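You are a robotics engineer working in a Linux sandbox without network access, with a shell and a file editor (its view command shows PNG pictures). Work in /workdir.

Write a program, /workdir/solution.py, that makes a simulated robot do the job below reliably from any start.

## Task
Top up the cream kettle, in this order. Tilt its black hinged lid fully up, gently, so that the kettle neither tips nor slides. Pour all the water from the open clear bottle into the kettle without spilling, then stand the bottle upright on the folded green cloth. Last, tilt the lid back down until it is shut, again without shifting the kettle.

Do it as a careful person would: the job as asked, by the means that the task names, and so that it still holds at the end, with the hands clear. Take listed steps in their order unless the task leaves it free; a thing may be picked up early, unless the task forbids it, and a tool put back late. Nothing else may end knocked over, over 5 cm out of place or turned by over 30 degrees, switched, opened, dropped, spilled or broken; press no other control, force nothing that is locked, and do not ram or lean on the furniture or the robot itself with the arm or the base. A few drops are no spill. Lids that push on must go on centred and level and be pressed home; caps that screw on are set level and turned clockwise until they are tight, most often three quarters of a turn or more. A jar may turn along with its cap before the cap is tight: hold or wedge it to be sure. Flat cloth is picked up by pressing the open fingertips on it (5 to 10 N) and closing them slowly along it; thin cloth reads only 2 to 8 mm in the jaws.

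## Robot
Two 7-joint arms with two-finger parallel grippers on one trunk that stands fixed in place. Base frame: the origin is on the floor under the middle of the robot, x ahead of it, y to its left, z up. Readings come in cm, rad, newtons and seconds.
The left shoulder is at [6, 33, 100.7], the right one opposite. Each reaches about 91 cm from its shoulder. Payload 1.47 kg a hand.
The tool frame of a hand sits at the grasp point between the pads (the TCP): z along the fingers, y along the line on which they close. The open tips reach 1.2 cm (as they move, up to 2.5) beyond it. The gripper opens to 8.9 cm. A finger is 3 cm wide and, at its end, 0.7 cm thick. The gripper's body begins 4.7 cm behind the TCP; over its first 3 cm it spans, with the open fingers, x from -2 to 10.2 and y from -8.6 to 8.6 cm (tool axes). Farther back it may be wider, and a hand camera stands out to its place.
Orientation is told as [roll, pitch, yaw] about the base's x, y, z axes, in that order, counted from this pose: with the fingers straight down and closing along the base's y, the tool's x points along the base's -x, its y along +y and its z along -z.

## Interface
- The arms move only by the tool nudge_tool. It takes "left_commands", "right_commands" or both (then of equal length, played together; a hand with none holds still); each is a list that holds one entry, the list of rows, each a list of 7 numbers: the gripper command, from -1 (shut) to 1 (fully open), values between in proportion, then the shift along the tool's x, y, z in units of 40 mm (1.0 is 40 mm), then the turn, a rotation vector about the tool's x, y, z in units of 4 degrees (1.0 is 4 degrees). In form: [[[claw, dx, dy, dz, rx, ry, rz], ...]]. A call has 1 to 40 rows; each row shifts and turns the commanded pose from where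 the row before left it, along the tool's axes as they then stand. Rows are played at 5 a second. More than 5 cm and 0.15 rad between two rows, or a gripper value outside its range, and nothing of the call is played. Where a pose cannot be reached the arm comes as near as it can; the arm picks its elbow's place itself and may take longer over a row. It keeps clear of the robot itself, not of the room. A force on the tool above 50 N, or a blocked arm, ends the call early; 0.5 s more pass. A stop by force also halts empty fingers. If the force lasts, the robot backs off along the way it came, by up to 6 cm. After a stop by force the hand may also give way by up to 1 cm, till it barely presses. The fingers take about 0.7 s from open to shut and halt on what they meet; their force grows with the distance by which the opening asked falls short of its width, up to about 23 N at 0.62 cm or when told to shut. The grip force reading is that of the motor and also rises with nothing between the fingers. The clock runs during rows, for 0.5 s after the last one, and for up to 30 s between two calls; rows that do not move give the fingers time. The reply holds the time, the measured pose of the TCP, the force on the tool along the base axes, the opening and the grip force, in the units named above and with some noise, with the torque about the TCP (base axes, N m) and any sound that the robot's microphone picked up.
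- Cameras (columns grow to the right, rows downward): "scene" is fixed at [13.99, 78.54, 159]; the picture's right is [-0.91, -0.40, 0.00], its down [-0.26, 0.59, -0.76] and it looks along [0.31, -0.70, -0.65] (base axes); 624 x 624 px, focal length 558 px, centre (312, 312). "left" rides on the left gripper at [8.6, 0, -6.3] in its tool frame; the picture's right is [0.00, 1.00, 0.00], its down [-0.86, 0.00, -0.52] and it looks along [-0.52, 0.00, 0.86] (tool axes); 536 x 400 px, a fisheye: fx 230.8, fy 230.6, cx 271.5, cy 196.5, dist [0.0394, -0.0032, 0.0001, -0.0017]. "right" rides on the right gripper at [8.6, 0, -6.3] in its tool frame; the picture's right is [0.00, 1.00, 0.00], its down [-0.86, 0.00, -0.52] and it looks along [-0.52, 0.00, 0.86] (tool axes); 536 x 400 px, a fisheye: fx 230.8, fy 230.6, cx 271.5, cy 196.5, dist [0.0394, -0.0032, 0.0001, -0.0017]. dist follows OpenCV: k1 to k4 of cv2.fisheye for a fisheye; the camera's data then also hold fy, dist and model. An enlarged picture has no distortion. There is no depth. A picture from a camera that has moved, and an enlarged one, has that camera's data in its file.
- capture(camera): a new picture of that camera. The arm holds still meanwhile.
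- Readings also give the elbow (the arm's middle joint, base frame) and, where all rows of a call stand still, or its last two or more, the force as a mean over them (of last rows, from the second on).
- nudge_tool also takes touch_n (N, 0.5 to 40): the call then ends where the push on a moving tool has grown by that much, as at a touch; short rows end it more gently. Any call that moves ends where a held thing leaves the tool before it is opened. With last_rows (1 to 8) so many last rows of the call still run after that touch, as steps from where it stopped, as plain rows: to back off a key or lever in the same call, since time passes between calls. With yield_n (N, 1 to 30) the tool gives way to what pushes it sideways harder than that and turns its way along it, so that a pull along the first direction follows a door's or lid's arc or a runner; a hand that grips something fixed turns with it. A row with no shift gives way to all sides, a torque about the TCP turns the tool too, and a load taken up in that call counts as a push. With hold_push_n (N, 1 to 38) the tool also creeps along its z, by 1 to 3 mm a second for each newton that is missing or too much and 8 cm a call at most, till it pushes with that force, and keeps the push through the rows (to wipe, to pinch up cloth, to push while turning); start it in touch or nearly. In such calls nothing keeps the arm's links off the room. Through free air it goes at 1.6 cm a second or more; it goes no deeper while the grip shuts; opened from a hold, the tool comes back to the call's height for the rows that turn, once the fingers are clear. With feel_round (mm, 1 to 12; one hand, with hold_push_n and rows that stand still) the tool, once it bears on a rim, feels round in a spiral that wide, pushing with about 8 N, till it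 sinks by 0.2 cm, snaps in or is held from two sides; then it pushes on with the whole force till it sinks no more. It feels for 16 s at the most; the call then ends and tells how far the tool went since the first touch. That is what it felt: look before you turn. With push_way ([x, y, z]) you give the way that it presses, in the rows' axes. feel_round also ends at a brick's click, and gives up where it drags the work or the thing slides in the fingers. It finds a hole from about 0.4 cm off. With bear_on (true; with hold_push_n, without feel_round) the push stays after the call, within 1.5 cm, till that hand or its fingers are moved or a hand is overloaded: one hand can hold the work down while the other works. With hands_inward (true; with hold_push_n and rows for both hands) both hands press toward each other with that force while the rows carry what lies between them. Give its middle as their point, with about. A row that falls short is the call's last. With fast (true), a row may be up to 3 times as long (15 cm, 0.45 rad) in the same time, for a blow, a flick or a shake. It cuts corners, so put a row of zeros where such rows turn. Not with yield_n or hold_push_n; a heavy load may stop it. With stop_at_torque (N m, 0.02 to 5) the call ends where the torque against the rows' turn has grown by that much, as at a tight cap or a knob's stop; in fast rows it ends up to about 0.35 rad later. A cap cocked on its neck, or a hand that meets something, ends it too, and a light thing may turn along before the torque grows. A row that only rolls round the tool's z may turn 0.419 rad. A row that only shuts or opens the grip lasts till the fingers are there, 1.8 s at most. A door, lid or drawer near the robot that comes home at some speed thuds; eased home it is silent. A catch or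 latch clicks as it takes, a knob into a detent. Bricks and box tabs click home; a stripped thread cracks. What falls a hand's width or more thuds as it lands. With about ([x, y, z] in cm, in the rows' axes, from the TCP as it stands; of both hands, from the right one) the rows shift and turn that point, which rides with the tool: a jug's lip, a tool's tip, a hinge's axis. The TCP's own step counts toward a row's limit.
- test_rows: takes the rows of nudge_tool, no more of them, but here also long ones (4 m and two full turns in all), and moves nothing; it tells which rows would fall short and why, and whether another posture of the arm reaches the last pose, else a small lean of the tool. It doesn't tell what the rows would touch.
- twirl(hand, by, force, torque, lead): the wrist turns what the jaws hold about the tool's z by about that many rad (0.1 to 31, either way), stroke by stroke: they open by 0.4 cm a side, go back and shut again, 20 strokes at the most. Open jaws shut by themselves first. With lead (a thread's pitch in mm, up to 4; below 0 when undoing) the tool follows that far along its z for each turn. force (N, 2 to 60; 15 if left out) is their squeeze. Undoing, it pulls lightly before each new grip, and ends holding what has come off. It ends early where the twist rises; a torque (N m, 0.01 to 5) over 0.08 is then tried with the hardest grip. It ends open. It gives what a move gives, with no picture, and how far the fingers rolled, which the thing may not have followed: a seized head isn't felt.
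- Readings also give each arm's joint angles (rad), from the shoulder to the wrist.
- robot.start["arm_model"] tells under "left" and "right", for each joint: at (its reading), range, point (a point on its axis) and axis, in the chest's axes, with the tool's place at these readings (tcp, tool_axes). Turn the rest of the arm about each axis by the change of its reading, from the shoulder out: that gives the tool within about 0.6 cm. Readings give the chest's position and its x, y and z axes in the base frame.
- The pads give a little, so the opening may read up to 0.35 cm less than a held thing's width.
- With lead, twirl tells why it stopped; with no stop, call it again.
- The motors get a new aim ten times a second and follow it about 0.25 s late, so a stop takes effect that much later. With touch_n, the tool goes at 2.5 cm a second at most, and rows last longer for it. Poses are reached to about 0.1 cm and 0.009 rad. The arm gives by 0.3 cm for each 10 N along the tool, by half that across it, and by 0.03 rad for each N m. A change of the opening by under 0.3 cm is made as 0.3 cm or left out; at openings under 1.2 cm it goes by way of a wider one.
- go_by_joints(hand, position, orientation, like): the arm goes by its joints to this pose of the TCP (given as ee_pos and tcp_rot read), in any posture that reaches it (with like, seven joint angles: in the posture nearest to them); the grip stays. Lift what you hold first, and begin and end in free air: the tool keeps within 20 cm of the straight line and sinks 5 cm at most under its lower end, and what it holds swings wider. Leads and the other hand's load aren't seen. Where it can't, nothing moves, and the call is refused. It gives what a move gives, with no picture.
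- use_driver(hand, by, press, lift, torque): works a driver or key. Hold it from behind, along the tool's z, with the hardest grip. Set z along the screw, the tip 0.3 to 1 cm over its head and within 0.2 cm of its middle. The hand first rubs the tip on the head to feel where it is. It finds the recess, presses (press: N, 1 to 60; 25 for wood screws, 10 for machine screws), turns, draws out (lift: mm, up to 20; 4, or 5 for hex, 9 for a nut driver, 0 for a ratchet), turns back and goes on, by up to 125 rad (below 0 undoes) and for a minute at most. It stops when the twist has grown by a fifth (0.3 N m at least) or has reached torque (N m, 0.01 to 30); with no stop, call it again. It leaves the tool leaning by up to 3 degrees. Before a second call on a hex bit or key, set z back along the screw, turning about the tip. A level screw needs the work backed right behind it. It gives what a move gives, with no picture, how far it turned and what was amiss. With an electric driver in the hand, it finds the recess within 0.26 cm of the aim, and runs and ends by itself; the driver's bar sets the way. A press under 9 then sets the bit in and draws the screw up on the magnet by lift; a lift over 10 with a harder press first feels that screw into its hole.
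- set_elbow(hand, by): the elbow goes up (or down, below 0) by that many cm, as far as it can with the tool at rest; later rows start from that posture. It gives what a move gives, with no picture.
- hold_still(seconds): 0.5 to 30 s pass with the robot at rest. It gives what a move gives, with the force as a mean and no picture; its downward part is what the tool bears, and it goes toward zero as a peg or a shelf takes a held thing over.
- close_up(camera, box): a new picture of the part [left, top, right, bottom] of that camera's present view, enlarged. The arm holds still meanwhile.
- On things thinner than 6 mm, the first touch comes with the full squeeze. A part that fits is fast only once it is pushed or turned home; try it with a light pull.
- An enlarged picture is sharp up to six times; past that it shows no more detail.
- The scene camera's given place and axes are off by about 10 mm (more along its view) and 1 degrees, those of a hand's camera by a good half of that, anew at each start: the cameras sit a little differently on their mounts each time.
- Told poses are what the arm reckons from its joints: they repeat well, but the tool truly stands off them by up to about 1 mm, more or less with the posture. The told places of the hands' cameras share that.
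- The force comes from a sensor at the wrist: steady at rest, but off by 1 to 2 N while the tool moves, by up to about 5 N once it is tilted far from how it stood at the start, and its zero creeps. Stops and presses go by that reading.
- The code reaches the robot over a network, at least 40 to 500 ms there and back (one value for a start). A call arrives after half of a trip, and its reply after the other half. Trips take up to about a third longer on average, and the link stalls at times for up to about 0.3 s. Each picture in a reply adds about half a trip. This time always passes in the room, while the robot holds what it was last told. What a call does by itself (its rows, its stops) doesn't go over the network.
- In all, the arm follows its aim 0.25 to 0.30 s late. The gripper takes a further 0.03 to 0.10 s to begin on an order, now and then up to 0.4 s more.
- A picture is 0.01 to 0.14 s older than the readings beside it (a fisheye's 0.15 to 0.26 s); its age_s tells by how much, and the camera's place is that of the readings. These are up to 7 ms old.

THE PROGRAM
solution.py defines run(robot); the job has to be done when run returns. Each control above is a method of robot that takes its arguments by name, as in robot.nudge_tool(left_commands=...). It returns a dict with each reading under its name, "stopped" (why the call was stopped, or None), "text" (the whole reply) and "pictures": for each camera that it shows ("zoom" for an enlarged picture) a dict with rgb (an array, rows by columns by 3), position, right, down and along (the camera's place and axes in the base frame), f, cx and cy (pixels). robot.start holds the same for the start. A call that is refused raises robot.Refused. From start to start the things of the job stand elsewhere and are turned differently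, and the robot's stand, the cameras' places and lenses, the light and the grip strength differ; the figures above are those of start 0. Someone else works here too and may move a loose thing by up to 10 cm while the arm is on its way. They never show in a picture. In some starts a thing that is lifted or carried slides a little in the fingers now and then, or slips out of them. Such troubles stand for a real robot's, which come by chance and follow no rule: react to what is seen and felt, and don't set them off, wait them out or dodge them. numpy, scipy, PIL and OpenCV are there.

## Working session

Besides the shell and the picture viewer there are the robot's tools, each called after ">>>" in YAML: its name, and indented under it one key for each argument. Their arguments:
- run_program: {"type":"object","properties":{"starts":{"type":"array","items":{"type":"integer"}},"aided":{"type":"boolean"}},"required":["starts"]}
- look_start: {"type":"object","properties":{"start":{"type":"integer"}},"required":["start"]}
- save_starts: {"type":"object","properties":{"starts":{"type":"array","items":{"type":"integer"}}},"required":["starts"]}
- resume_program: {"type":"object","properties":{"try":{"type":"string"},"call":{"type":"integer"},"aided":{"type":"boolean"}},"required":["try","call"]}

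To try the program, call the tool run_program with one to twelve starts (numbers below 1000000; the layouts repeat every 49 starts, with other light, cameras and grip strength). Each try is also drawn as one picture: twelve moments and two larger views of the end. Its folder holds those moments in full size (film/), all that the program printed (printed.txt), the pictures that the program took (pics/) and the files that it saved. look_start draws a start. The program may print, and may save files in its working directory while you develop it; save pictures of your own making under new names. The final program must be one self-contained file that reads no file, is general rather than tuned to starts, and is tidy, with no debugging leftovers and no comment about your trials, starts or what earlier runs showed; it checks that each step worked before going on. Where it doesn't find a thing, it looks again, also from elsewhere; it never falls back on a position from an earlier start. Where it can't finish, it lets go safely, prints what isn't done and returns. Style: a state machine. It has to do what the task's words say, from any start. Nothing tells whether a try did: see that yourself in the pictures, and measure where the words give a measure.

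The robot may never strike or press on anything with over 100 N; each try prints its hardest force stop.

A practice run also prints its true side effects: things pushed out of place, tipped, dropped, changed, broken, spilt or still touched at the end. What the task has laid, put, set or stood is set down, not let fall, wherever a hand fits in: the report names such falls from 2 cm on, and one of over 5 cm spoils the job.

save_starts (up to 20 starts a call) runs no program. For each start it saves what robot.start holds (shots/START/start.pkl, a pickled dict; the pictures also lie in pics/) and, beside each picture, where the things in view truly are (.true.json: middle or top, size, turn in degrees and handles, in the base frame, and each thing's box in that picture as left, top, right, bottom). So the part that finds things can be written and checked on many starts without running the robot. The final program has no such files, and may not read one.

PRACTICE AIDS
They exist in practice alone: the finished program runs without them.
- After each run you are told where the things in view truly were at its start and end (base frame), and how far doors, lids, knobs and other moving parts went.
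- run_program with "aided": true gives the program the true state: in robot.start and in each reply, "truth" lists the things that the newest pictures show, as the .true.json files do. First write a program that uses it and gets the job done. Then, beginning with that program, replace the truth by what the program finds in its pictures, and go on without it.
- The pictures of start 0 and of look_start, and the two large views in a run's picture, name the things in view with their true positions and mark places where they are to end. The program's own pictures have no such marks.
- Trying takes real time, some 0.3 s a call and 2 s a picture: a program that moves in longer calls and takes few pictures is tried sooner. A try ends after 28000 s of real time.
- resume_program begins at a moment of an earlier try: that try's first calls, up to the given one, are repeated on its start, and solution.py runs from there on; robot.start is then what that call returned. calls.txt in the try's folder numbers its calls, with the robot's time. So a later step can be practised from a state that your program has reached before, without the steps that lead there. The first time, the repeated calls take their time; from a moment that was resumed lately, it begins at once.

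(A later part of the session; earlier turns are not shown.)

```bash
cd /workdir; cat parts/z_job.py
```

```text
# ------------------------------------------------------------------------------------------------
# The job
# ------------------------------------------------------------------------------------------------

# Where the right camera stands, what it looks at and how it is rolled; the left one mirrors this.
PARKED = ((30.0, -56.0, 138.0), (54.0, -12.0, BENCH), 0.0)
LOOKOUTS = (((46.0, -30.0, 126.0), (56.0, -18.0, BENCH), -1.0), ((54.0, -14.0, 130.0), (58.0, -8.0, BENCH), 0.7))
# How far off a thing may turn out to be without a new plan.
LEEWAY_OF_THINGS = {"kettle": 1.5, "bottle": 1.5, "cloth": 2.5, "fallen": 4.0}


class State(Enum):
    SURVEY = "survey the bench"
    LOOK = "see what is left to do"
    RAISE_LID = "tilt the lid up"
    TAKE = "take the bottle"
    PICK_UP = "pick the fallen bottle up"
    LAY = "lay the bottle down nearer"
    POUR = "pour the water into the kettle"
    STAND = "stand the bottle down"
    LOWER_LID = "tilt the lid shut"
    RECOVER = "get clear"
    DONE = "done"


@dataclass
class Hold:
    """The bottle in a hand: the tool's pose in its frame, the way to pour it and whether it is on that way."""
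    hand: str
    grip: np.ndarray
    pour: dict = None
    tipped: bool = False


class Job:
    """The state machine: each step does its part, checks it and names the next state."""

    def __init__(self, robot):
        self.body = Body(robot)
        self.cameras = Cameras(self.body)
        self.eyes = Eyes(self.cameras)
        self.rng = np.random.default_rng(0)
        self.scene = Scene()
        self.surveyed = self.poured = False
        self.hold = self.stood_at = self.way_out = None
        self.leeway = 0.0

    def run(self):
        steps = {State.SURVEY: self.survey, State.LOOK: self.look, State.RAISE_LID: self.raise_lid, State.TAKE: self.take,
                 State.PICK_UP: self.pick_up, State.LAY: self.lay, State.POUR: self.pour, State.STAND: self.stand,
                 State.LOWER_LID: self.lower_lid, State.RECOVER: self.recover}
        state, setbacks, visits = State.SURVEY, Counter(), Counter()
        while state is not State.DONE:
            visits[state] += 1
            if setbacks[state] >= 5 or visits[state] > (40 if state in (State.LOOK, State.RECOVER) else 9):
                return self.give_up(state)
            print(f"{self.body.readings['time_s']:.0f} s: {state.value}")
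            self.leeway = 0.08 * setbacks[state]
            try:
                state = steps[state]()
            except Trouble as trouble:
                print(f"  {trouble}")
                setbacks[state] += 1
                state = State.RECOVER
        print("The kettle is topped up and shut, and the bottle stands on the cloth.")

    def give_up(self, state):
        """Lets go of everything as safely as it can and tells what is left undone."""
        for step in (self.get_clear, self.put_down, self.get_clear, self.park):
            try:
                step()
            except Trouble as trouble:
                print(f"  {trouble}")
        done = {"tilting the lid up": self.poured or self.scene.lid > LID_IS_UP, "pouring the water": self.poured,
                "standing the empty bottle on the cloth": self.poured and self.bottle_on_cloth(), "shutting the lid": False}
        print(f"Could not {state.value}. Not done: {', '.join(step for step in done if not done[step])}.")

    def put_down(self):
        if self.hold and self.stand() is State.LAY:
            self.lay()

    # Getting about

    def surroundings(self, hand):
        return replace(self.scene, idle_arm=self.body.balls(other(hand)), leeway=self.leeway)

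    def held_by(self, hand):
        """The bottle's pose in the tool frame, if this hand holds it."""
        return inverse(self.hold.grip) if self.hold and self.hold.hand == hand else None

    def route(self, hand, goal):
        return plan_route(self.body.arms[hand], self.body.joints(hand), goal, self.surroundings(hand), self.rng, self.held_by(hand))

    def travel(self, hand, goal):
        """Brings the arm to a posture by way of the airway."""
        route = self.route(hand, goal)
        if route is None:
            raise Trouble(f"no clear route for the {hand} arm")
        self.body.follow_route(hand, route)
        trace("route", hand, goal, self.body.joints(hand))

    def point_camera(self, hand, eye, target, roll):
        mirror = np.array([1.0, -self.body.arms[hand].side, 1.0])
        goal = self.cameras.aimed(hand, eye * mirror, target * mirror, roll * mirror[1])
        if distance(self.body.tool(hand), goal) > 1.5:
            way = plan_posture(self.body.arms[hand], goal, self.surroundings(hand), self.rng)
            if way is None:
                raise Trouble(f"the {hand} camera can't get to its place")
            self.travel(hand, way["first"])

    def free_hands(self):
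        return [hand for hand in HANDS if self.held_by(hand) is None]

    def park(self):
        """Parks the free hands, the one that is farther out first."""
        for hand in sorted(self.free_hands(), key=lambda hand: -place_of(self.body.tool(hand))[0]):
            self.point_camera(hand, *PARKED)

    def look_round(self):
        """Finds the things anew: from where the hands park and, failing that, from the lookouts."""
        for hand, lookout in [(None, None), *product(self.free_hands(), LOOKOUTS)]:
            self.park()
            if hand:
                self.point_camera(hand, *lookout)
            try:
                self.scene = self.eyes.everything(bottle=not self.hold)
                return self.park()
            except Trouble as trouble:
                print(f"  {trouble}")
        raise Trouble("not everything was found")

    def look_again(self, thing):
        """Takes a close look at a thing, which has to be about where it was."""
        before, self.scene = self.scene, getattr(self.eyes, thing)(self.scene)
        was, now = getattr(before, thing), getattr(self.scene, thing)
        if (distance(was, now) if now.ndim == 2 else norm(now - was)) > LEEWAY_OF_THINGS[thing]:
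            raise Trouble("a thing is no longer where it was")

    def get_clear(self):
        """Lets go of a thing that stands by itself and rises into the airway; a held bottle is righted and raised."""
        body = self.body
        if self.hold and body.opening(self.hold.hand) < GRIP_JAWS - 1.5:
            self.way_out, self.hold = (self.hold.hand, JAW_SPAN, body.tool(self.hold.hand)), None
        if self.hold and self.hold.tipped:
            self.tilt_bottle(0.0, 0.25)
        elif self.hold:
            tool = body.tool(self.hold.hand)
            body.glide(self.hold.hand, [shifted(tool, UP * max(0.1, CARRYING_HEIGHT - self.held_bottle()[2, 3]))], 1.5, within=np.inf)
        if self.way_out:
            hand, opening, off = self.way_out
            body.jaws(hand, opening, rows=8)
            body.glide(hand, [off], stride=0.7, within=np.inf)
            self.way_out = hand, opening, hovering(body.arms[hand], body.tool(hand))
            body.glide(hand, [self.way_out[2]], stride=1.5, within=np.inf)
            self.way_out = None

    def recover(self):
        self.get_clear()
        if self.hold:
            self.hold.pour = None
        return State.LOOK if self.surveyed else State.SURVEY

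    # Looking

    def survey(self):
        views = [self.cameras.view(camera, self.cameras.lenses[camera]) for camera in CAMERAS]
        self.park()
        for hand in HANDS:
            for viewpoint in (*LOOKOUTS, PARKED):
                self.point_camera(hand, *viewpoint)
                views.append(self.cameras.wide(hand))
        self.eyes.calibrate(views + [self.cameras.wide("scene")])
        self.surveyed = True
        return State.LOOK

    def bottle_on_cloth(self):
        bottle, cloth = self.scene.bottle, self.scene.cloth
        return bottle is not None and cloth is not None and norm(bottle[:2] - cloth[:2]) < 4.5

    def look(self):
        self.look_round()
        if self.hold:
            return State.STAND if self.poured or self.scene.lid < LID_IS_UP else State.POUR
        if self.scene.fallen is not None:
            if not self.poured:
                raise Trouble("the bottle has fallen over with its water")
            return State.PICK_UP
        if not self.poured:
            return State.TAKE if self.scene.lid > LID_IS_UP else State.RAISE_LID
        if not self.bottle_on_cloth():
            return State.TAKE
        return State.LOWER_LID if self.scene.lid > LID_IS_SHUT else State.DONE

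    # The lid

    def raise_lid(self):
        return self.tilt_lid(LID_OPEN)

    def lower_lid(self):
        return self.tilt_lid(0.0)

    def tilt_lid(self, goal):
        body = self.body
        way = best_of(plan_lid(body.arms[hand], self.surroundings(hand), self.rng, slip)
                      for slip in (0.0, 0.6, 1.2, 1.2) for hand in HANDS[::-1])
        if way is None:
            raise Trouble("the lid's knob is out of reach")
        hand = way["hand"]
        trace("lid way", way)
        body.jaws(hand, KNOB_JAWS)
        zero = ForceZero(body, hand)
        for end in ("open", "shut") if self.scene.lid < LID_OPEN / 2 else ("shut", "open"):
            self.travel(hand, way[end])
            zero.sample()
        stages = [(self.scene.lid, KNOB_APPROACH), *product(np.linspace(self.scene.lid, goal, 10), [0.0]), (goal, KNOB_APPROACH)]
        body.confirm(way, [knob_pose(self.scene.kettle, angle, way, back) for angle, back in stages])
        for back in (KNOB_APPROACH, 2.5, 0.0):
            self.look_again("kettle")
            self.way_out = hand, KNOB_JAWS, knob_pose(self.scene.kettle, self.scene.lid, way, KNOB_APPROACH)
            body.glide(hand, [knob_pose(self.scene.kettle, self.scene.lid, way, back)], stride=0.5, touch_n=6.0)
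        zero.sample()
        if abs(body.jaws(hand, 0.0, rows=10) - 2 * KNOB_RADIUS + 0.15) > 0.4:
            raise Trouble("the fingers have not found the knob")
        self.swing_lid(way, goal, zero)
        self.get_clear()
        return State.LOOK

    def swing_lid(self, way, goal, zero):
        """Carries the knob round the hinge in short steps, giving way to what it feels, until the lid meets its stop."""
        body, hand, kettle, start = self.body, way["hand"], self.scene.kettle, self.scene.lid
        sense = 1.0 if goal else -1.0
        angles = [*np.linspace(start, goal - sense * 0.045, int(abs(goal - start) / 0.085) + 1),
                  *(goal + sense * np.radians([-1.2, -0.3, 0.4, 1.1, 1.8]))]
        aim = body.tool(hand)
        given = place_of(aim) - place_of(knob_pose(kettle, start, way))
        for angle in angles:
            self.way_out = hand, KNOB_JAWS, shifted(knob_pose(kettle, angle, way, KNOB_APPROACH), given)
            forward = sense * unit(np.cross(kettle[:3, 1], carried(kettle @ lid_swing(angle), KNOB) - carried(kettle, HINGE)))
            for _ in range(4):
                last, aim = aim, shifted(knob_pose(kettle, angle, way), given)
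                if not body.play(hand, last, between(last, aim, 3) + [aim]):
                    raise Trouble("the lid's swing was stopped")
                push = zero.push()
                given = given + GIVE * push
                trace("swing", np.degrees(angle), push, push @ forward, given)
                if body.opening(hand) < 1.8:
                    raise Trouble("the knob has slipped from the fingers")
                if norm(given) > 1.2:
                    raise Trouble("the lid does not go the way it should")
                if sense * (angle - goal) > -0.01 and push @ forward < -1.6:
                    body.play(hand, aim, [shifted(aim, GIVE * push)])
                    return
                if norm(push) < 2.5:
                    break

    # The bottle

    def held_bottle(self):
        return self.body.tool(self.hold.hand) @ inverse(self.hold.grip)

    def bottle_tilt(self):
        return np.arccos(np.clip(self.held_bottle()[2, 2], -1, 1))

    def check_hold(self):
        """Makes sure that the bottle is still in the fingers and notes how it has slid in them."""
        if self.body.opening(self.hold.hand) < GRIP_JAWS - 1.5:
            raise Trouble("the bottle has slipped from the fingers")
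        self.hold.grip = self.eyes.grip(self.body.tool(self.hold.hand), self.hold.grip)

    def take(self):
        body, scenes = self.body, {hand: self.surroundings(hand) for hand in HANDS}
        if self.poured:
            ways = (plan_shift(body.arms[hand], bottle_grip(*grip), scenes[hand], self.rng) for grip in GRIPS for hand in HANDS)
        else:
            ways = (plan_take_and_pour(body.arms[hand], bottle_grip(*grip), veers, scenes[hand], self.rng)
                    for grip in GRIPS for hand in HANDS for veers in ((-2.0, 0.0), (0.0, 2.0)))
        way = best_of(ways)
        if way is None:
            raise Trouble("no way to take the bottle")
        hand, grip = way["hand"], way["grip"]
        trace("take way", way, grip[:3, 3])
        body.jaws(hand, JAW_SPAN)
        self.travel(hand, way["hover"])
        stages = ((BOTTLE_APPROACH, 12.0), (BOTTLE_APPROACH, 0.0), (4.5, 0.0), (0.0, 0.0))
        frames = [upright(self.scene.bottle + rise * UP, way, back) for back, rise in stages] + [aloft(self.scene.bottle, way)]
        body.confirm(way, [frame @ grip for frame in frames])
        for back, rise in stages:
            self.look_again("bottle")
            self.way_out = hand, JAW_SPAN, upright(self.scene.bottle + rise * UP, way, BOTTLE_APPROACH) @ grip
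            body.glide(hand, [upright(self.scene.bottle + rise * UP, way, back) @ grip], stride=0.5, touch_n=5.0)
        self.stood_at = self.scene.bottle
        self.look_again("bottle")
        self.grasp(way)
        body.glide(hand, [aloft(self.stood_at, way) @ grip], stride=1.5)
        return State.STAND if self.poured else State.POUR

    def pick_up(self):
        """Takes the empty bottle from above after it has slipped out of the fingers."""
        body, scenes = self.body, {hand: self.surroundings(hand) for hand in HANDS}
        way = best_of(plan_pick(body.arms[hand], bottle_grip(*grip), foot, scenes[hand], self.rng)
                      for foot in (self.scene.cloth, self.stood_at) for grip in PICKING_GRIPS for hand in HANDS)
        way = way or best_of(plan_lay(body.arms[hand], self.scene.fallen, bottle_grip(*grip), scenes[hand], self.rng)
                             for grip in FETCHING_GRIPS for hand in HANDS)
        if way is None:
            raise Trouble("no way to pick the bottle up")
        hand, grip = way["hand"], way["grip"]
        trace("pick way", way, grip[:3, 3])
        body.jaws(hand, JAW_SPAN)
        self.travel(hand, way["hover"])
        body.confirm(way, [leaning(self.scene.fallen, way, back) @ grip for back in (BOTTLE_APPROACH, 0.0)])
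        for back in (BOTTLE_APPROACH, 0.0):
            self.look_again("fallen")
            off = leaning(self.scene.fallen, way, BOTTLE_APPROACH) @ grip
            self.way_out = hand, JAW_SPAN, off
            body.glide(hand, [leaning(self.scene.fallen, way, back) @ grip], stride=0.5, touch_n=5.0)
        self.grasp(way)
        body.glide(hand, [off, hovering(body.arms[hand], off, way["draw"])], stride=1.5)
        return State.STAND

    def grasp(self, way):
        """Shuts the fingers on the bottle, lifts it a little and makes sure that it has come along."""
        body, hand = self.body, way["hand"]
        if abs(body.jaws(hand, 0.0, rows=12) - GRIP_JAWS + 0.2) > 0.5:
            raise Trouble("the fingers have not found the bottle")
        self.hold, self.way_out = Hold(hand, way["grip"], way.get("pour")), None
        self.scene = replace(self.scene, bottle=None, fallen=None)
        body.glide(hand, [shifted(body.tool(hand), 2.0 * UP)], stride=0.4)
        self.check_hold()

    def tilt_bottle(self, end, rate):
        """Follows the pouring curve to this tilt, at so many rad a second."""
        start, way = self.bottle_tilt(), self.hold.pour
        tilts = np.linspace(start, end, int(abs(end - start) / 0.08) + 2)[1:]
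        self.hold.tipped = True
        self.body.glide(self.hold.hand, [pouring(way["kettle"], way, tilt) @ self.hold.grip for tilt in tilts], 1.2, rate / 5)
        self.hold.tipped = end > 0

    def pour_is_outdated(self):
        """Whether the kettle, or the bottle in the fingers, has moved since the pouring was planned."""
        way = self.hold.pour
        return not way or max(distance(way["kettle"], self.scene.kettle), distance(way["grip"], self.hold.grip)) > 1.5

    def pour(self):
        body, hold = self.body, self.hold
        self.check_hold()
        if self.pour_is_outdated():
            hold.pour = best_of(plan_pour(body.arms[hold.hand], hold.grip, self.surroundings(hold.hand), self.rng, veers,
                                          body.joints(hold.hand)) for veers in ((-2.0, 0.0), (0.0, 2.0)))
        route = hold.pour and self.route(hold.hand, hold.pour["ready"])
        if route is None:
            return State.STAND
        body.follow_route(hold.hand, route)
        body.confirm(hold.pour, [pouring(self.scene.kettle, hold.pour, tilt) @ hold.grip for tilt in np.linspace(0, FULL_TILT, 25)])
        for tilt, rate in ((0.55, 0.2), (1.0, 0.2), (FULL_TILT, 0.07)):
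            self.check_hold()
            self.look_again("kettle")
            if self.scene.lid < LID_FALLS:
                raise Trouble("the lid is no longer up")
            if self.pour_is_outdated():
                raise Trouble("the bottle has slid in the fingers")
            hold.pour["kettle"] = self.scene.kettle
            self.tilt_bottle(tilt, rate)
        self.drain()
        self.poured = True
        self.tilt_bottle(0.0, 0.25)
        return State.STAND

    def drain(self):
        """Holds the bottle mouth down until it gets no lighter."""
        load = self.body.force(self.hold.hand, 2.0)[2]
        for _ in range(6):
            before, load = load, self.body.force(self.hold.hand, 2.0)[2]
            if load - before < 0.06:
                self.check_hold()
                if self.bottle_tilt() > FULL_TILT - 0.15:
                    return
                self.tilt_bottle(FULL_TILT, 0.07)
        raise Trouble("the bottle has not run empty")

    def stand(self):
        body, hand = self.body, self.hold.hand
        self.check_hold()
        places = (self.scene.cloth, self.stood_at) if self.poured else (self.stood_at, self.scene.cloth)
        for foot, near in product(places, (body.joints(hand), None)):
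            way = plan_stand(body.arms[hand], foot, self.hold.grip, self.surroundings(hand), self.rng, near)
            route = way and self.route(hand, way["first"])
            if route is not None:
                break
        else:
            if self.poured and self.bottle_tilt() > 1.0:
                return State.LAY
            raise Trouble("no way to stand the bottle down")
        trace("stand way", way, foot)
        body.follow_route(hand, route)
        body.confirm(way, [upright(foot, way, back) @ self.hold.grip for back in (0.0, BOTTLE_APPROACH)])
        for rise in (14.0, 4.0):
            body.glide(hand, [upright(foot + rise * UP, way) @ self.hold.grip], stride=1.5)
            self.check_hold()
            self.look_again("cloth")
        self.set_down(upright(foot, way))
        self.scene = replace(self.scene, bottle=foot)
        self.get_clear()
        return State.LOOK

    def lay(self):
        """Lays the fetched bottle down within easy reach, where it can be taken by a better grip."""
        body, hand, grip = self.body, self.hold.hand, self.hold.grip
        middle = np.array([min(self.stood_at[0], 58.0), self.stood_at[1], BENCH + BOTTLE_RADIUS])
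        way = best_of(plan_lay(body.arms[hand], lying(middle + 9.0 * heading(yaw), yaw), grip, self.surroundings(hand), self.rng)
                      for yaw in (0.0, -0.8, 0.8, -1.6, 1.6))
        if way is None:
            raise Trouble("no way to lay the bottle down")
        self.travel(hand, way["hover"])
        body.glide(hand, [leaning(way["berth"], way, back) @ grip for back in (BOTTLE_APPROACH, 4.0)], stride=1.5)
        self.set_down(leaning(way["berth"], way))
        self.get_clear()
        return State.LOOK

    def set_down(self, frame):
        """Lowers the held bottle toward this frame until it is felt to touch, and opens the fingers."""
        body, hand = self.body, self.hold.hand
        start = body.tool(hand)
        if body.play(hand, start, between(start, shifted(frame, -2.0 * UP) @ self.hold.grip, 60), touch_n=2.5):
            raise Trouble("the bottle has not touched down")
        if body.opening(hand) < GRIP_JAWS - 1.5:
            raise Trouble("the bottle has slipped from the fingers")
        trace("down", self.held_bottle()[:3, 3] - place_of(frame))
        self.hold, self.way_out = None, (hand, JAW_SPAN, shifted(body.tool(hand), -BOTTLE_APPROACH * frame[:3, 0]))
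        body.jaws(hand, JAW_SPAN, rows=10)


def run(robot):
    Job(robot).run()
```

```bash
cd /workdir; cat parts/a_geometry.py
```

```text
from collections import Counter
from dataclasses import dataclass, field, replace
from enum import Enum
from functools import cached_property
from itertools import combinations, product

import cv2
import numpy as np
from scipy import ndimage
from scipy.optimize import least_squares
from scipy.spatial.transform import Rotation

# ------------------------------------------------------------------------------------------------
# Sizes (cm, rad, N)
# ------------------------------------------------------------------------------------------------

HANDS = ("left", "right")
BENCH = 76.0
BENCH_FRONT = 37.0
AIRWAY = 108.5
UP = np.array([0.0, 0.0, 1.0])
TOOL_DOWN = np.diag([-1.0, 1.0, -1.0])
JAW_SPAN = 8.9
LEVER = 30.0
ROWS_IN_A_CALL = 25
NATURAL = np.array([0.0, 0.3, 0.0, 1.5, 0.0, 0.8, 0.0])

# The kettle's frame sits on its axis at the height of the hinge; x points to the handle, y along the hinge.
HINGE_HEIGHT = 19.87
HINGE = np.array([6.22, 0.0, 0.0])
KNOB = np.array([-1.22, 0.0, 2.36])
KNOB_RADIUS = 1.25
LID_RADIUS = 6.0
LID_CHORD = -4.25
LID_OPEN = np.radians(82.0)
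LID_IS_UP = np.radians(78.0)
LID_FALLS = np.radians(72.0)
LID_IS_SHUT = np.radians(5.0)

BOTTLE_HEIGHT = 21.3
BOTTLE_RADIUS = 3.2
MOUTH_RADIUS = 1.1
RING_HEIGHT = 19.53
RING_RADIUS = 1.5
LABEL_WHITE = (8.1, 9.1, 10.1)
LABEL_GREEN = (5.7, 6.05, 6.4, 6.8)
BOTTLE_BALLS = np.array([(2.5, 3.7), (6.0, 3.5), (9.5, 3.5), (12.5, 3.3), (15.5, 2.3), (18.2, 1.7), (20.2, 1.7)])
CLOTH_THICKNESS = 2.0
CLOTH_SIDE = 16.4

# Balls round the right arm when it points straight up: link, place from the shoulder, radius.
ARM_BALLS = np.array([
    (0, 0, 0, -14, 6.5), (0, 0, 0, 0, 6), (1, 0, 8, 0, 6), (1, 0, 8, 9, 6), (1, 0, 0, 14, 6), (2, 0, 0, 22, 6),
    (2, 5.3, 0, 29.3, 6), (3, 5.3, -9, 29.3, 5.5), (3, -1, -9, 37, 5.5), (3, -2.5, 0, 39, 5.5), (3, -2.5, 0, 46, 5),
    (4, -2.5, -4, 53, 5), (4, -2.5, -7, 58, 4), (4, -2.5, -6, 63.5, 4.5), (5, -2.5, 2, 63.5, 4.8),
    (5, -10.1, 0, 63.5, 4.8), (5, -10.1, 0, 69, 4.5)])
UPPER_ARM, WRIST = slice(0, 10), slice(12, 17)
FINGER_BALLS = 8


# ------------------------------------------------------------------------------------------------
# Geometry; every function takes stacks of its arguments as well
# ------------------------------------------------------------------------------------------------

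def norm(v):
    return np.sqrt(np.sum(np.square(v), axis=-1))


def unit(v):
    return v / np.maximum(norm(v), 1e-12)[..., None]


def wrap(angle):
    return (angle + np.pi) % (2 * np.pi) - np.pi


def heading(angle):
    return np.stack([np.cos(angle), np.sin(angle), np.zeros_like(angle)], -1)


def bearing(v):
    return np.arctan2(v[..., 1], v[..., 0])


def cross_matrix(v):
    return np.cross(np.eye(3), np.asarray(v, float)[..., None, :])


def turn(axis, angle):
    k, angle = cross_matrix(axis), np.asarray(angle, float)[..., None, None]
    return np.eye(3) + np.sin(angle) * k + (1 - np.cos(angle)) * (k @ k)


def turn_by(vector):
    return turn(unit(vector), norm(vector))


def turn_vector(rot):
    v = np.stack([rot[..., 2, 1] - rot[..., 1, 2], rot[..., 0, 2] - rot[..., 2, 0], rot[..., 1, 0] - rot[..., 0, 1]], -1)
    return unit(v) * np.arctan2(norm(v), np.trace(rot, axis1=-2, axis2=-1) - 1)[..., None]


def pose(rot=np.eye(3), place=(0.0, 0.0, 0.0)):
    place = np.asarray(place, float)
    out = np.zeros(np.broadcast_shapes(rot.shape[:-2], place.shape[:-1]) + (4, 4))
    out[..., :3, :3], out[..., :3, 3], out[..., 3, 3] = rot, place, 1.0
    return out


def rot_of(p):
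    return p[..., :3, :3]


def place_of(p):
    return p[..., :3, 3]


def transposed(rot):
    return np.swapaxes(rot, -1, -2)


def rotated(rot, v):
    return (rot @ np.asarray(v, float)[..., None])[..., 0]


def carried(p, point):
    return rotated(rot_of(p), point) + place_of(p)


def inverse(p):
    back = transposed(rot_of(p))
    return pose(back, -rotated(back, place_of(p)))


def shifted(p, by):
    return pose(rot_of(p), place_of(p) + by)


def distance(a, b):
    """How far apart two poses are, a turn counted by what it moves at 10 cm."""
    return norm(place_of(a) - place_of(b)) + 10 * norm(turn_vector(rot_of(inverse(a) @ b)))


def blend(a, b, share):
    swing = turn_vector(rot_of(b) @ transposed(rot_of(a)))
    return pose(turn_by(swing * share) @ rot_of(a), place_of(a) + (place_of(b) - place_of(a)) * share)


def between(a, b, steps):
    """The poses that lead straight from a to b in so many steps, b included."""
    return [blend(a, b, share) for share in np.arange(1, steps + 1) / steps]


def hand_balls(opening):
    """Balls round the gripper in the tool frame; the first FINGER_BALLS of them are the fingers."""
    half = opening / 2
    tip = np.interp(opening, [2.4, 6.4, 8.9], [2.45, 1.95, 1.2])
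    knee, back = np.interp(opening, [2.4, 8.9], [5.1, 7.4]), np.interp(opening, [2.4, 8.9], [-4.9, -7.2])
    pairs = [(0.7, half + 0.5, tip - 0.8, 1.05), (-0.7, half + 0.5, tip - 0.8, 1.05), (0, half + 0.6, tip - 2.8, 1.6),
             (0, half + 1.0, tip - 5.0, 1.6), (0, knee, back, 1.6), (0, 2.6, -7.6, 3.1), (0, 1.2, -12, 4.0)]
    single = [(0, 0, -16, 4.4), (-4.3, 0, -11, 2.6), (6, 0, -11, 1.4), (9.5, 0, -8.5, 2.0)]
    return np.array([(x, side * y, z, r) for x, y, z, r in pairs for side in (1, -1)] + single)


class Arm:
    """Kinematics of one arm, from the robot's own description of it.

    It also keeps the postures that the robot would not take, and those from which it would not go on as planned."""

    def __init__(self, hand, start):
        model, chest = start["arm_model"][hand], np.array(start["chest position"])
        self.hand, self.shunned, self.dead_ends = hand, [], []
        self.side = 1.0 if hand == "left" else -1.0
        self.at = np.array(model["at"])
        self.low, self.high = np.array(model["range"]).T
        self.points = np.array(model["point"]) + chest
        self.axes = unit(np.array(model["axis"]))
        self.tool = pose(Rotation.from_matrix(np.array(model["tool_axes"]).T).as_matrix(), model["tcp"] + chest)
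        self.shoulder = self.points[0]
        k = cross_matrix(self.axes)
        self.sines = pose(k, -rotated(k, self.points)) - pose(np.zeros((3, 3)))
        self.cosines = self.sines @ self.sines
        self.ball_links = ARM_BALLS[:, 0].astype(int)
        upright = self.links(np.zeros(7))[self.ball_links]
        self.ball_places = carried(inverse(upright), self.shoulder + ARM_BALLS[:, 1:4] * [1, -self.side, 1])

    def links(self, q):
        angle = (q - self.at)[..., None, None]
        out = np.eye(4) + np.sin(angle) * self.sines + (1 - np.cos(angle)) * self.cosines
        for i in range(1, 7):
            out[..., i, :, :] = out[..., i - 1, :, :] @ out[..., i, :, :]
        return out

    def tool_pose(self, q):
        return self.links(q)[..., 6, :, :] @ self.tool

    def rates(self, links):
        """How each joint shifts the tool, in units of LEVER, and how it turns it."""
        axes, tcp = rotated(rot_of(links), self.axes), place_of(links[..., 6:, :, :] @ self.tool)
        return np.concatenate([np.cross(axes, tcp - carried(links, self.points)) / LEVER, axes], -1)

    def agility(self, q):
        """How readily the tool goes in its hardest direction; 0 in a singular posture."""
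        rates = self.rates(self.links(q))
        return np.sqrt(np.abs(np.linalg.eigvalsh(transposed(rates) @ rates)[..., 0]))

    def solve(self, q, goal, rounds):
        """Least joint motion from q toward the goal, as the robot does it; gives the joints and the miss in cm."""
        for left in range(rounds, -1, -1):
            links = self.links(q)
            tool = links[..., 6, :, :] @ self.tool
            error = np.concatenate([(place_of(goal) - place_of(tool)) / LEVER,
                                    turn_vector(rot_of(goal) @ transposed(rot_of(tool)))], -1)
            miss = norm(error)
            if left == 0 or np.all(miss < 2e-4):
                return q, miss * LEVER
            rates = self.rates(links)
            error *= np.minimum(1, 0.6 / np.maximum(miss, 1e-9))[..., None]
            damping = (2e-4 + 0.03 * np.minimum(miss, 0.6) ** 2)[..., None, None] * np.eye(6)
            step = (rates @ np.linalg.solve(transposed(rates) @ rates + damping, error[..., None]))[..., 0]
            q = np.clip(q + step, self.low, self.high)

    def seeds(self, count, rng):
        """Varied postures, elbow up and facing the bench, from which to solve for poses."""
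        q = rng.normal(NATURAL, [0.4, 0.3, 0.7, 0.3, 1.2, 0.8, 1.5], (count, 7))
        return np.clip(q, self.low + 0.2, self.high - 0.2)

    def balls(self, q, opening):
        """Middles and radii of the balls round the arm and round the hand, and the tool's pose."""
        links, hand = self.links(q), hand_balls(opening)
        tool = links[..., 6, :, :] @ self.tool
        return ((carried(links[..., self.ball_links, :, :], self.ball_places), ARM_BALLS[:, 4]),
                (carried(tool[..., None, :, :], hand[:, :3]), hand[:, 3]), tool)


def lid_swing(angle):
    """The lid's pose in the kettle's frame."""
    rot = turn([0.0, 1.0, 0.0], angle)
    return pose(rot, HINGE - rotated(rot, HINGE))


def outside(*overhangs):
    """Distance from a block, given how far the point is beyond each pair of its faces."""
    over = np.stack(overhangs, -1)
    return norm(np.maximum(over, 0)) + np.minimum(over.max(-1), 0)


def ball_gap(a, b):
    return (norm(a[0][..., :, None, :] - b[0][..., None, :, :]) - a[1][:, None] - b[1]).min((-1, -2))


def lowest(balls):
    """The height of the lowest ball among those that reach out over the bench."""
    points, radii = balls
    return (points[..., 2] - radii + 3.0 * np.maximum(BENCH_FRONT - points[..., 0] - radii, 0)).min(-1)


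@dataclass
class Scene:
    """What is known of the bench: the kettle's pose, the lid's angle, the standing bottle's foot,
    the cloth's top and, if the bottle has fallen, its pose with x pointing down.

    For planning it also holds the balls round the idle arm and the share of the margins that may be given up."""
    kettle: np.ndarray = None
    lid: float = 0.0
    bottle: np.ndarray = None
    cloth: np.ndarray = None
    fallen: np.ndarray = None
    idle_arm: tuple = None
    leeway: float = 0.0

    def body_gap(self, points):
        p = carried(inverse(self.kettle), points)
        x, y, z = p[..., 0], p[..., 1], p[..., 2]
        body = outside(np.hypot(x, y) - np.clip(6.1 - 0.095 * z, 6.1, 7.8), z + 0.25)
        spout = outside(np.hypot(x + 6.0, y) - 1.9, np.abs(z + 1.6) - 1.4)
        handle = outside(np.abs(x - 10.0) - 4.2, np.abs(y) - 1.3, z + 0.4)
        switch = norm(p - [5.5, -9.5, -17.5]) - 3.0
        return np.minimum.reduce([body, spout, handle, switch])

    def lid_gap(self, points, angle):
        p = carried(inverse(self.kettle @ lid_swing(angle)), points)
        plate = outside(np.maximum(np.hypot(p[..., 0], p[..., 1]) - LID_RADIUS, LID_CHORD - p[..., 0]),
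                        np.abs(p[..., 2] - 0.35) - 0.65)
        return np.minimum(plate, norm(p - KNOB) - 1.5)

    def bottle_gap(self, points):
        p = points - self.bottle
        radius = np.interp(p[..., 2], [12.8, 17.0], [BOTTLE_RADIUS, 1.6])
        return outside(norm(p[..., :2]) - radius, p[..., 2] - BOTTLE_HEIGHT)

    def gap(self, balls, lid=None):
        """Each ball's distance from the kettle, its lid and the standing bottle."""
        points, radii = balls
        gaps = [np.full(points.shape[:-1], 99.0)]
        if self.kettle is not None:
            gaps += [self.body_gap(points), self.lid_gap(points, self.lid if lid is None else lid)]
        if self.bottle is not None:
            gaps.append(self.bottle_gap(points))
        return np.minimum.reduce(gaps) - radii


def slack(arm, q, scene, opening, lid=None, held=None, at_knob=False, floor=BENCH + 2.5):
    """How comfortable postures are: below 0 they may not be used, 1 is all that can be wished for.

    held is the bottle's pose in the tool frame; floor is the height that hand and forearm keep above."""
    limb, hand, tool = arm.balls(q, opening)
    hand_gap = scene.gap(hand, lid)
    if at_knob:
        hand_gap = hand_gap[..., FINGER_BALLS:]
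    upper, wrist = [(limb[0][..., part, :], limb[1][part]) for part in (UPPER_ARM, WRIST)]
    mast = (np.array([(0.0, 0.0, z) for z in range(80, 170, 10)]), np.full(9, 7.0))
    outer = (np.concatenate([limb[0][..., 6:, :], hand[0][..., 8:, :]], -2), np.concatenate([limb[1][6:], hand[1][8:]]))
    elbow_flung_out = np.minimum(q[..., 1] - 0.7, -1.0 - q[..., 0])
    slacks = [
        np.maximum(1.0 - 2.0 * elbow_flung_out, 0.3),
        (np.minimum(q - arm.low, arm.high - q).min(-1) - 0.08) / 0.3,
        (q[..., 1] + 1.0) / 0.3, (q[..., 3] - 0.6) / 0.35, (2.85 - q[..., 3]) / 0.3, (2.65 - q[..., 5]) / 0.3,
        (hand_gap.min(-1) - 0.8) / 2.0,
        (scene.gap(limb, lid).min(-1) - 2.0) / 4.0,
        (lowest(hand) - floor) / 2.0, (lowest(limb) - floor) / 3.0,
        (ball_gap(hand, upper) - 4.0) / 5.0, (ball_gap(wrist, upper) - 1.0) / 3.0, (ball_gap(outer, mast) - 3.0) / 5.0]
    slacks += [(norm(q - posture) - 0.6) / 0.5 for posture in arm.shunned]
    if scene.idle_arm is not None:
        slacks.append((ball_gap(outer, scene.idle_arm) - 5.0) / 6.0)
    if held is not None:
        axis = np.outer(BOTTLE_BALLS[:, 0], UP)
        bottle = (carried((tool @ held)[..., None, :, :], axis), BOTTLE_BALLS[:, 1])
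        slacks += [(scene.gap(bottle, lid).min(-1) - 0.8) / 1.5, (ball_gap(bottle, limb) - 2.0) / 4.0]
    return np.minimum(np.minimum.reduce(slacks) + scene.leeway, 1.0)
```

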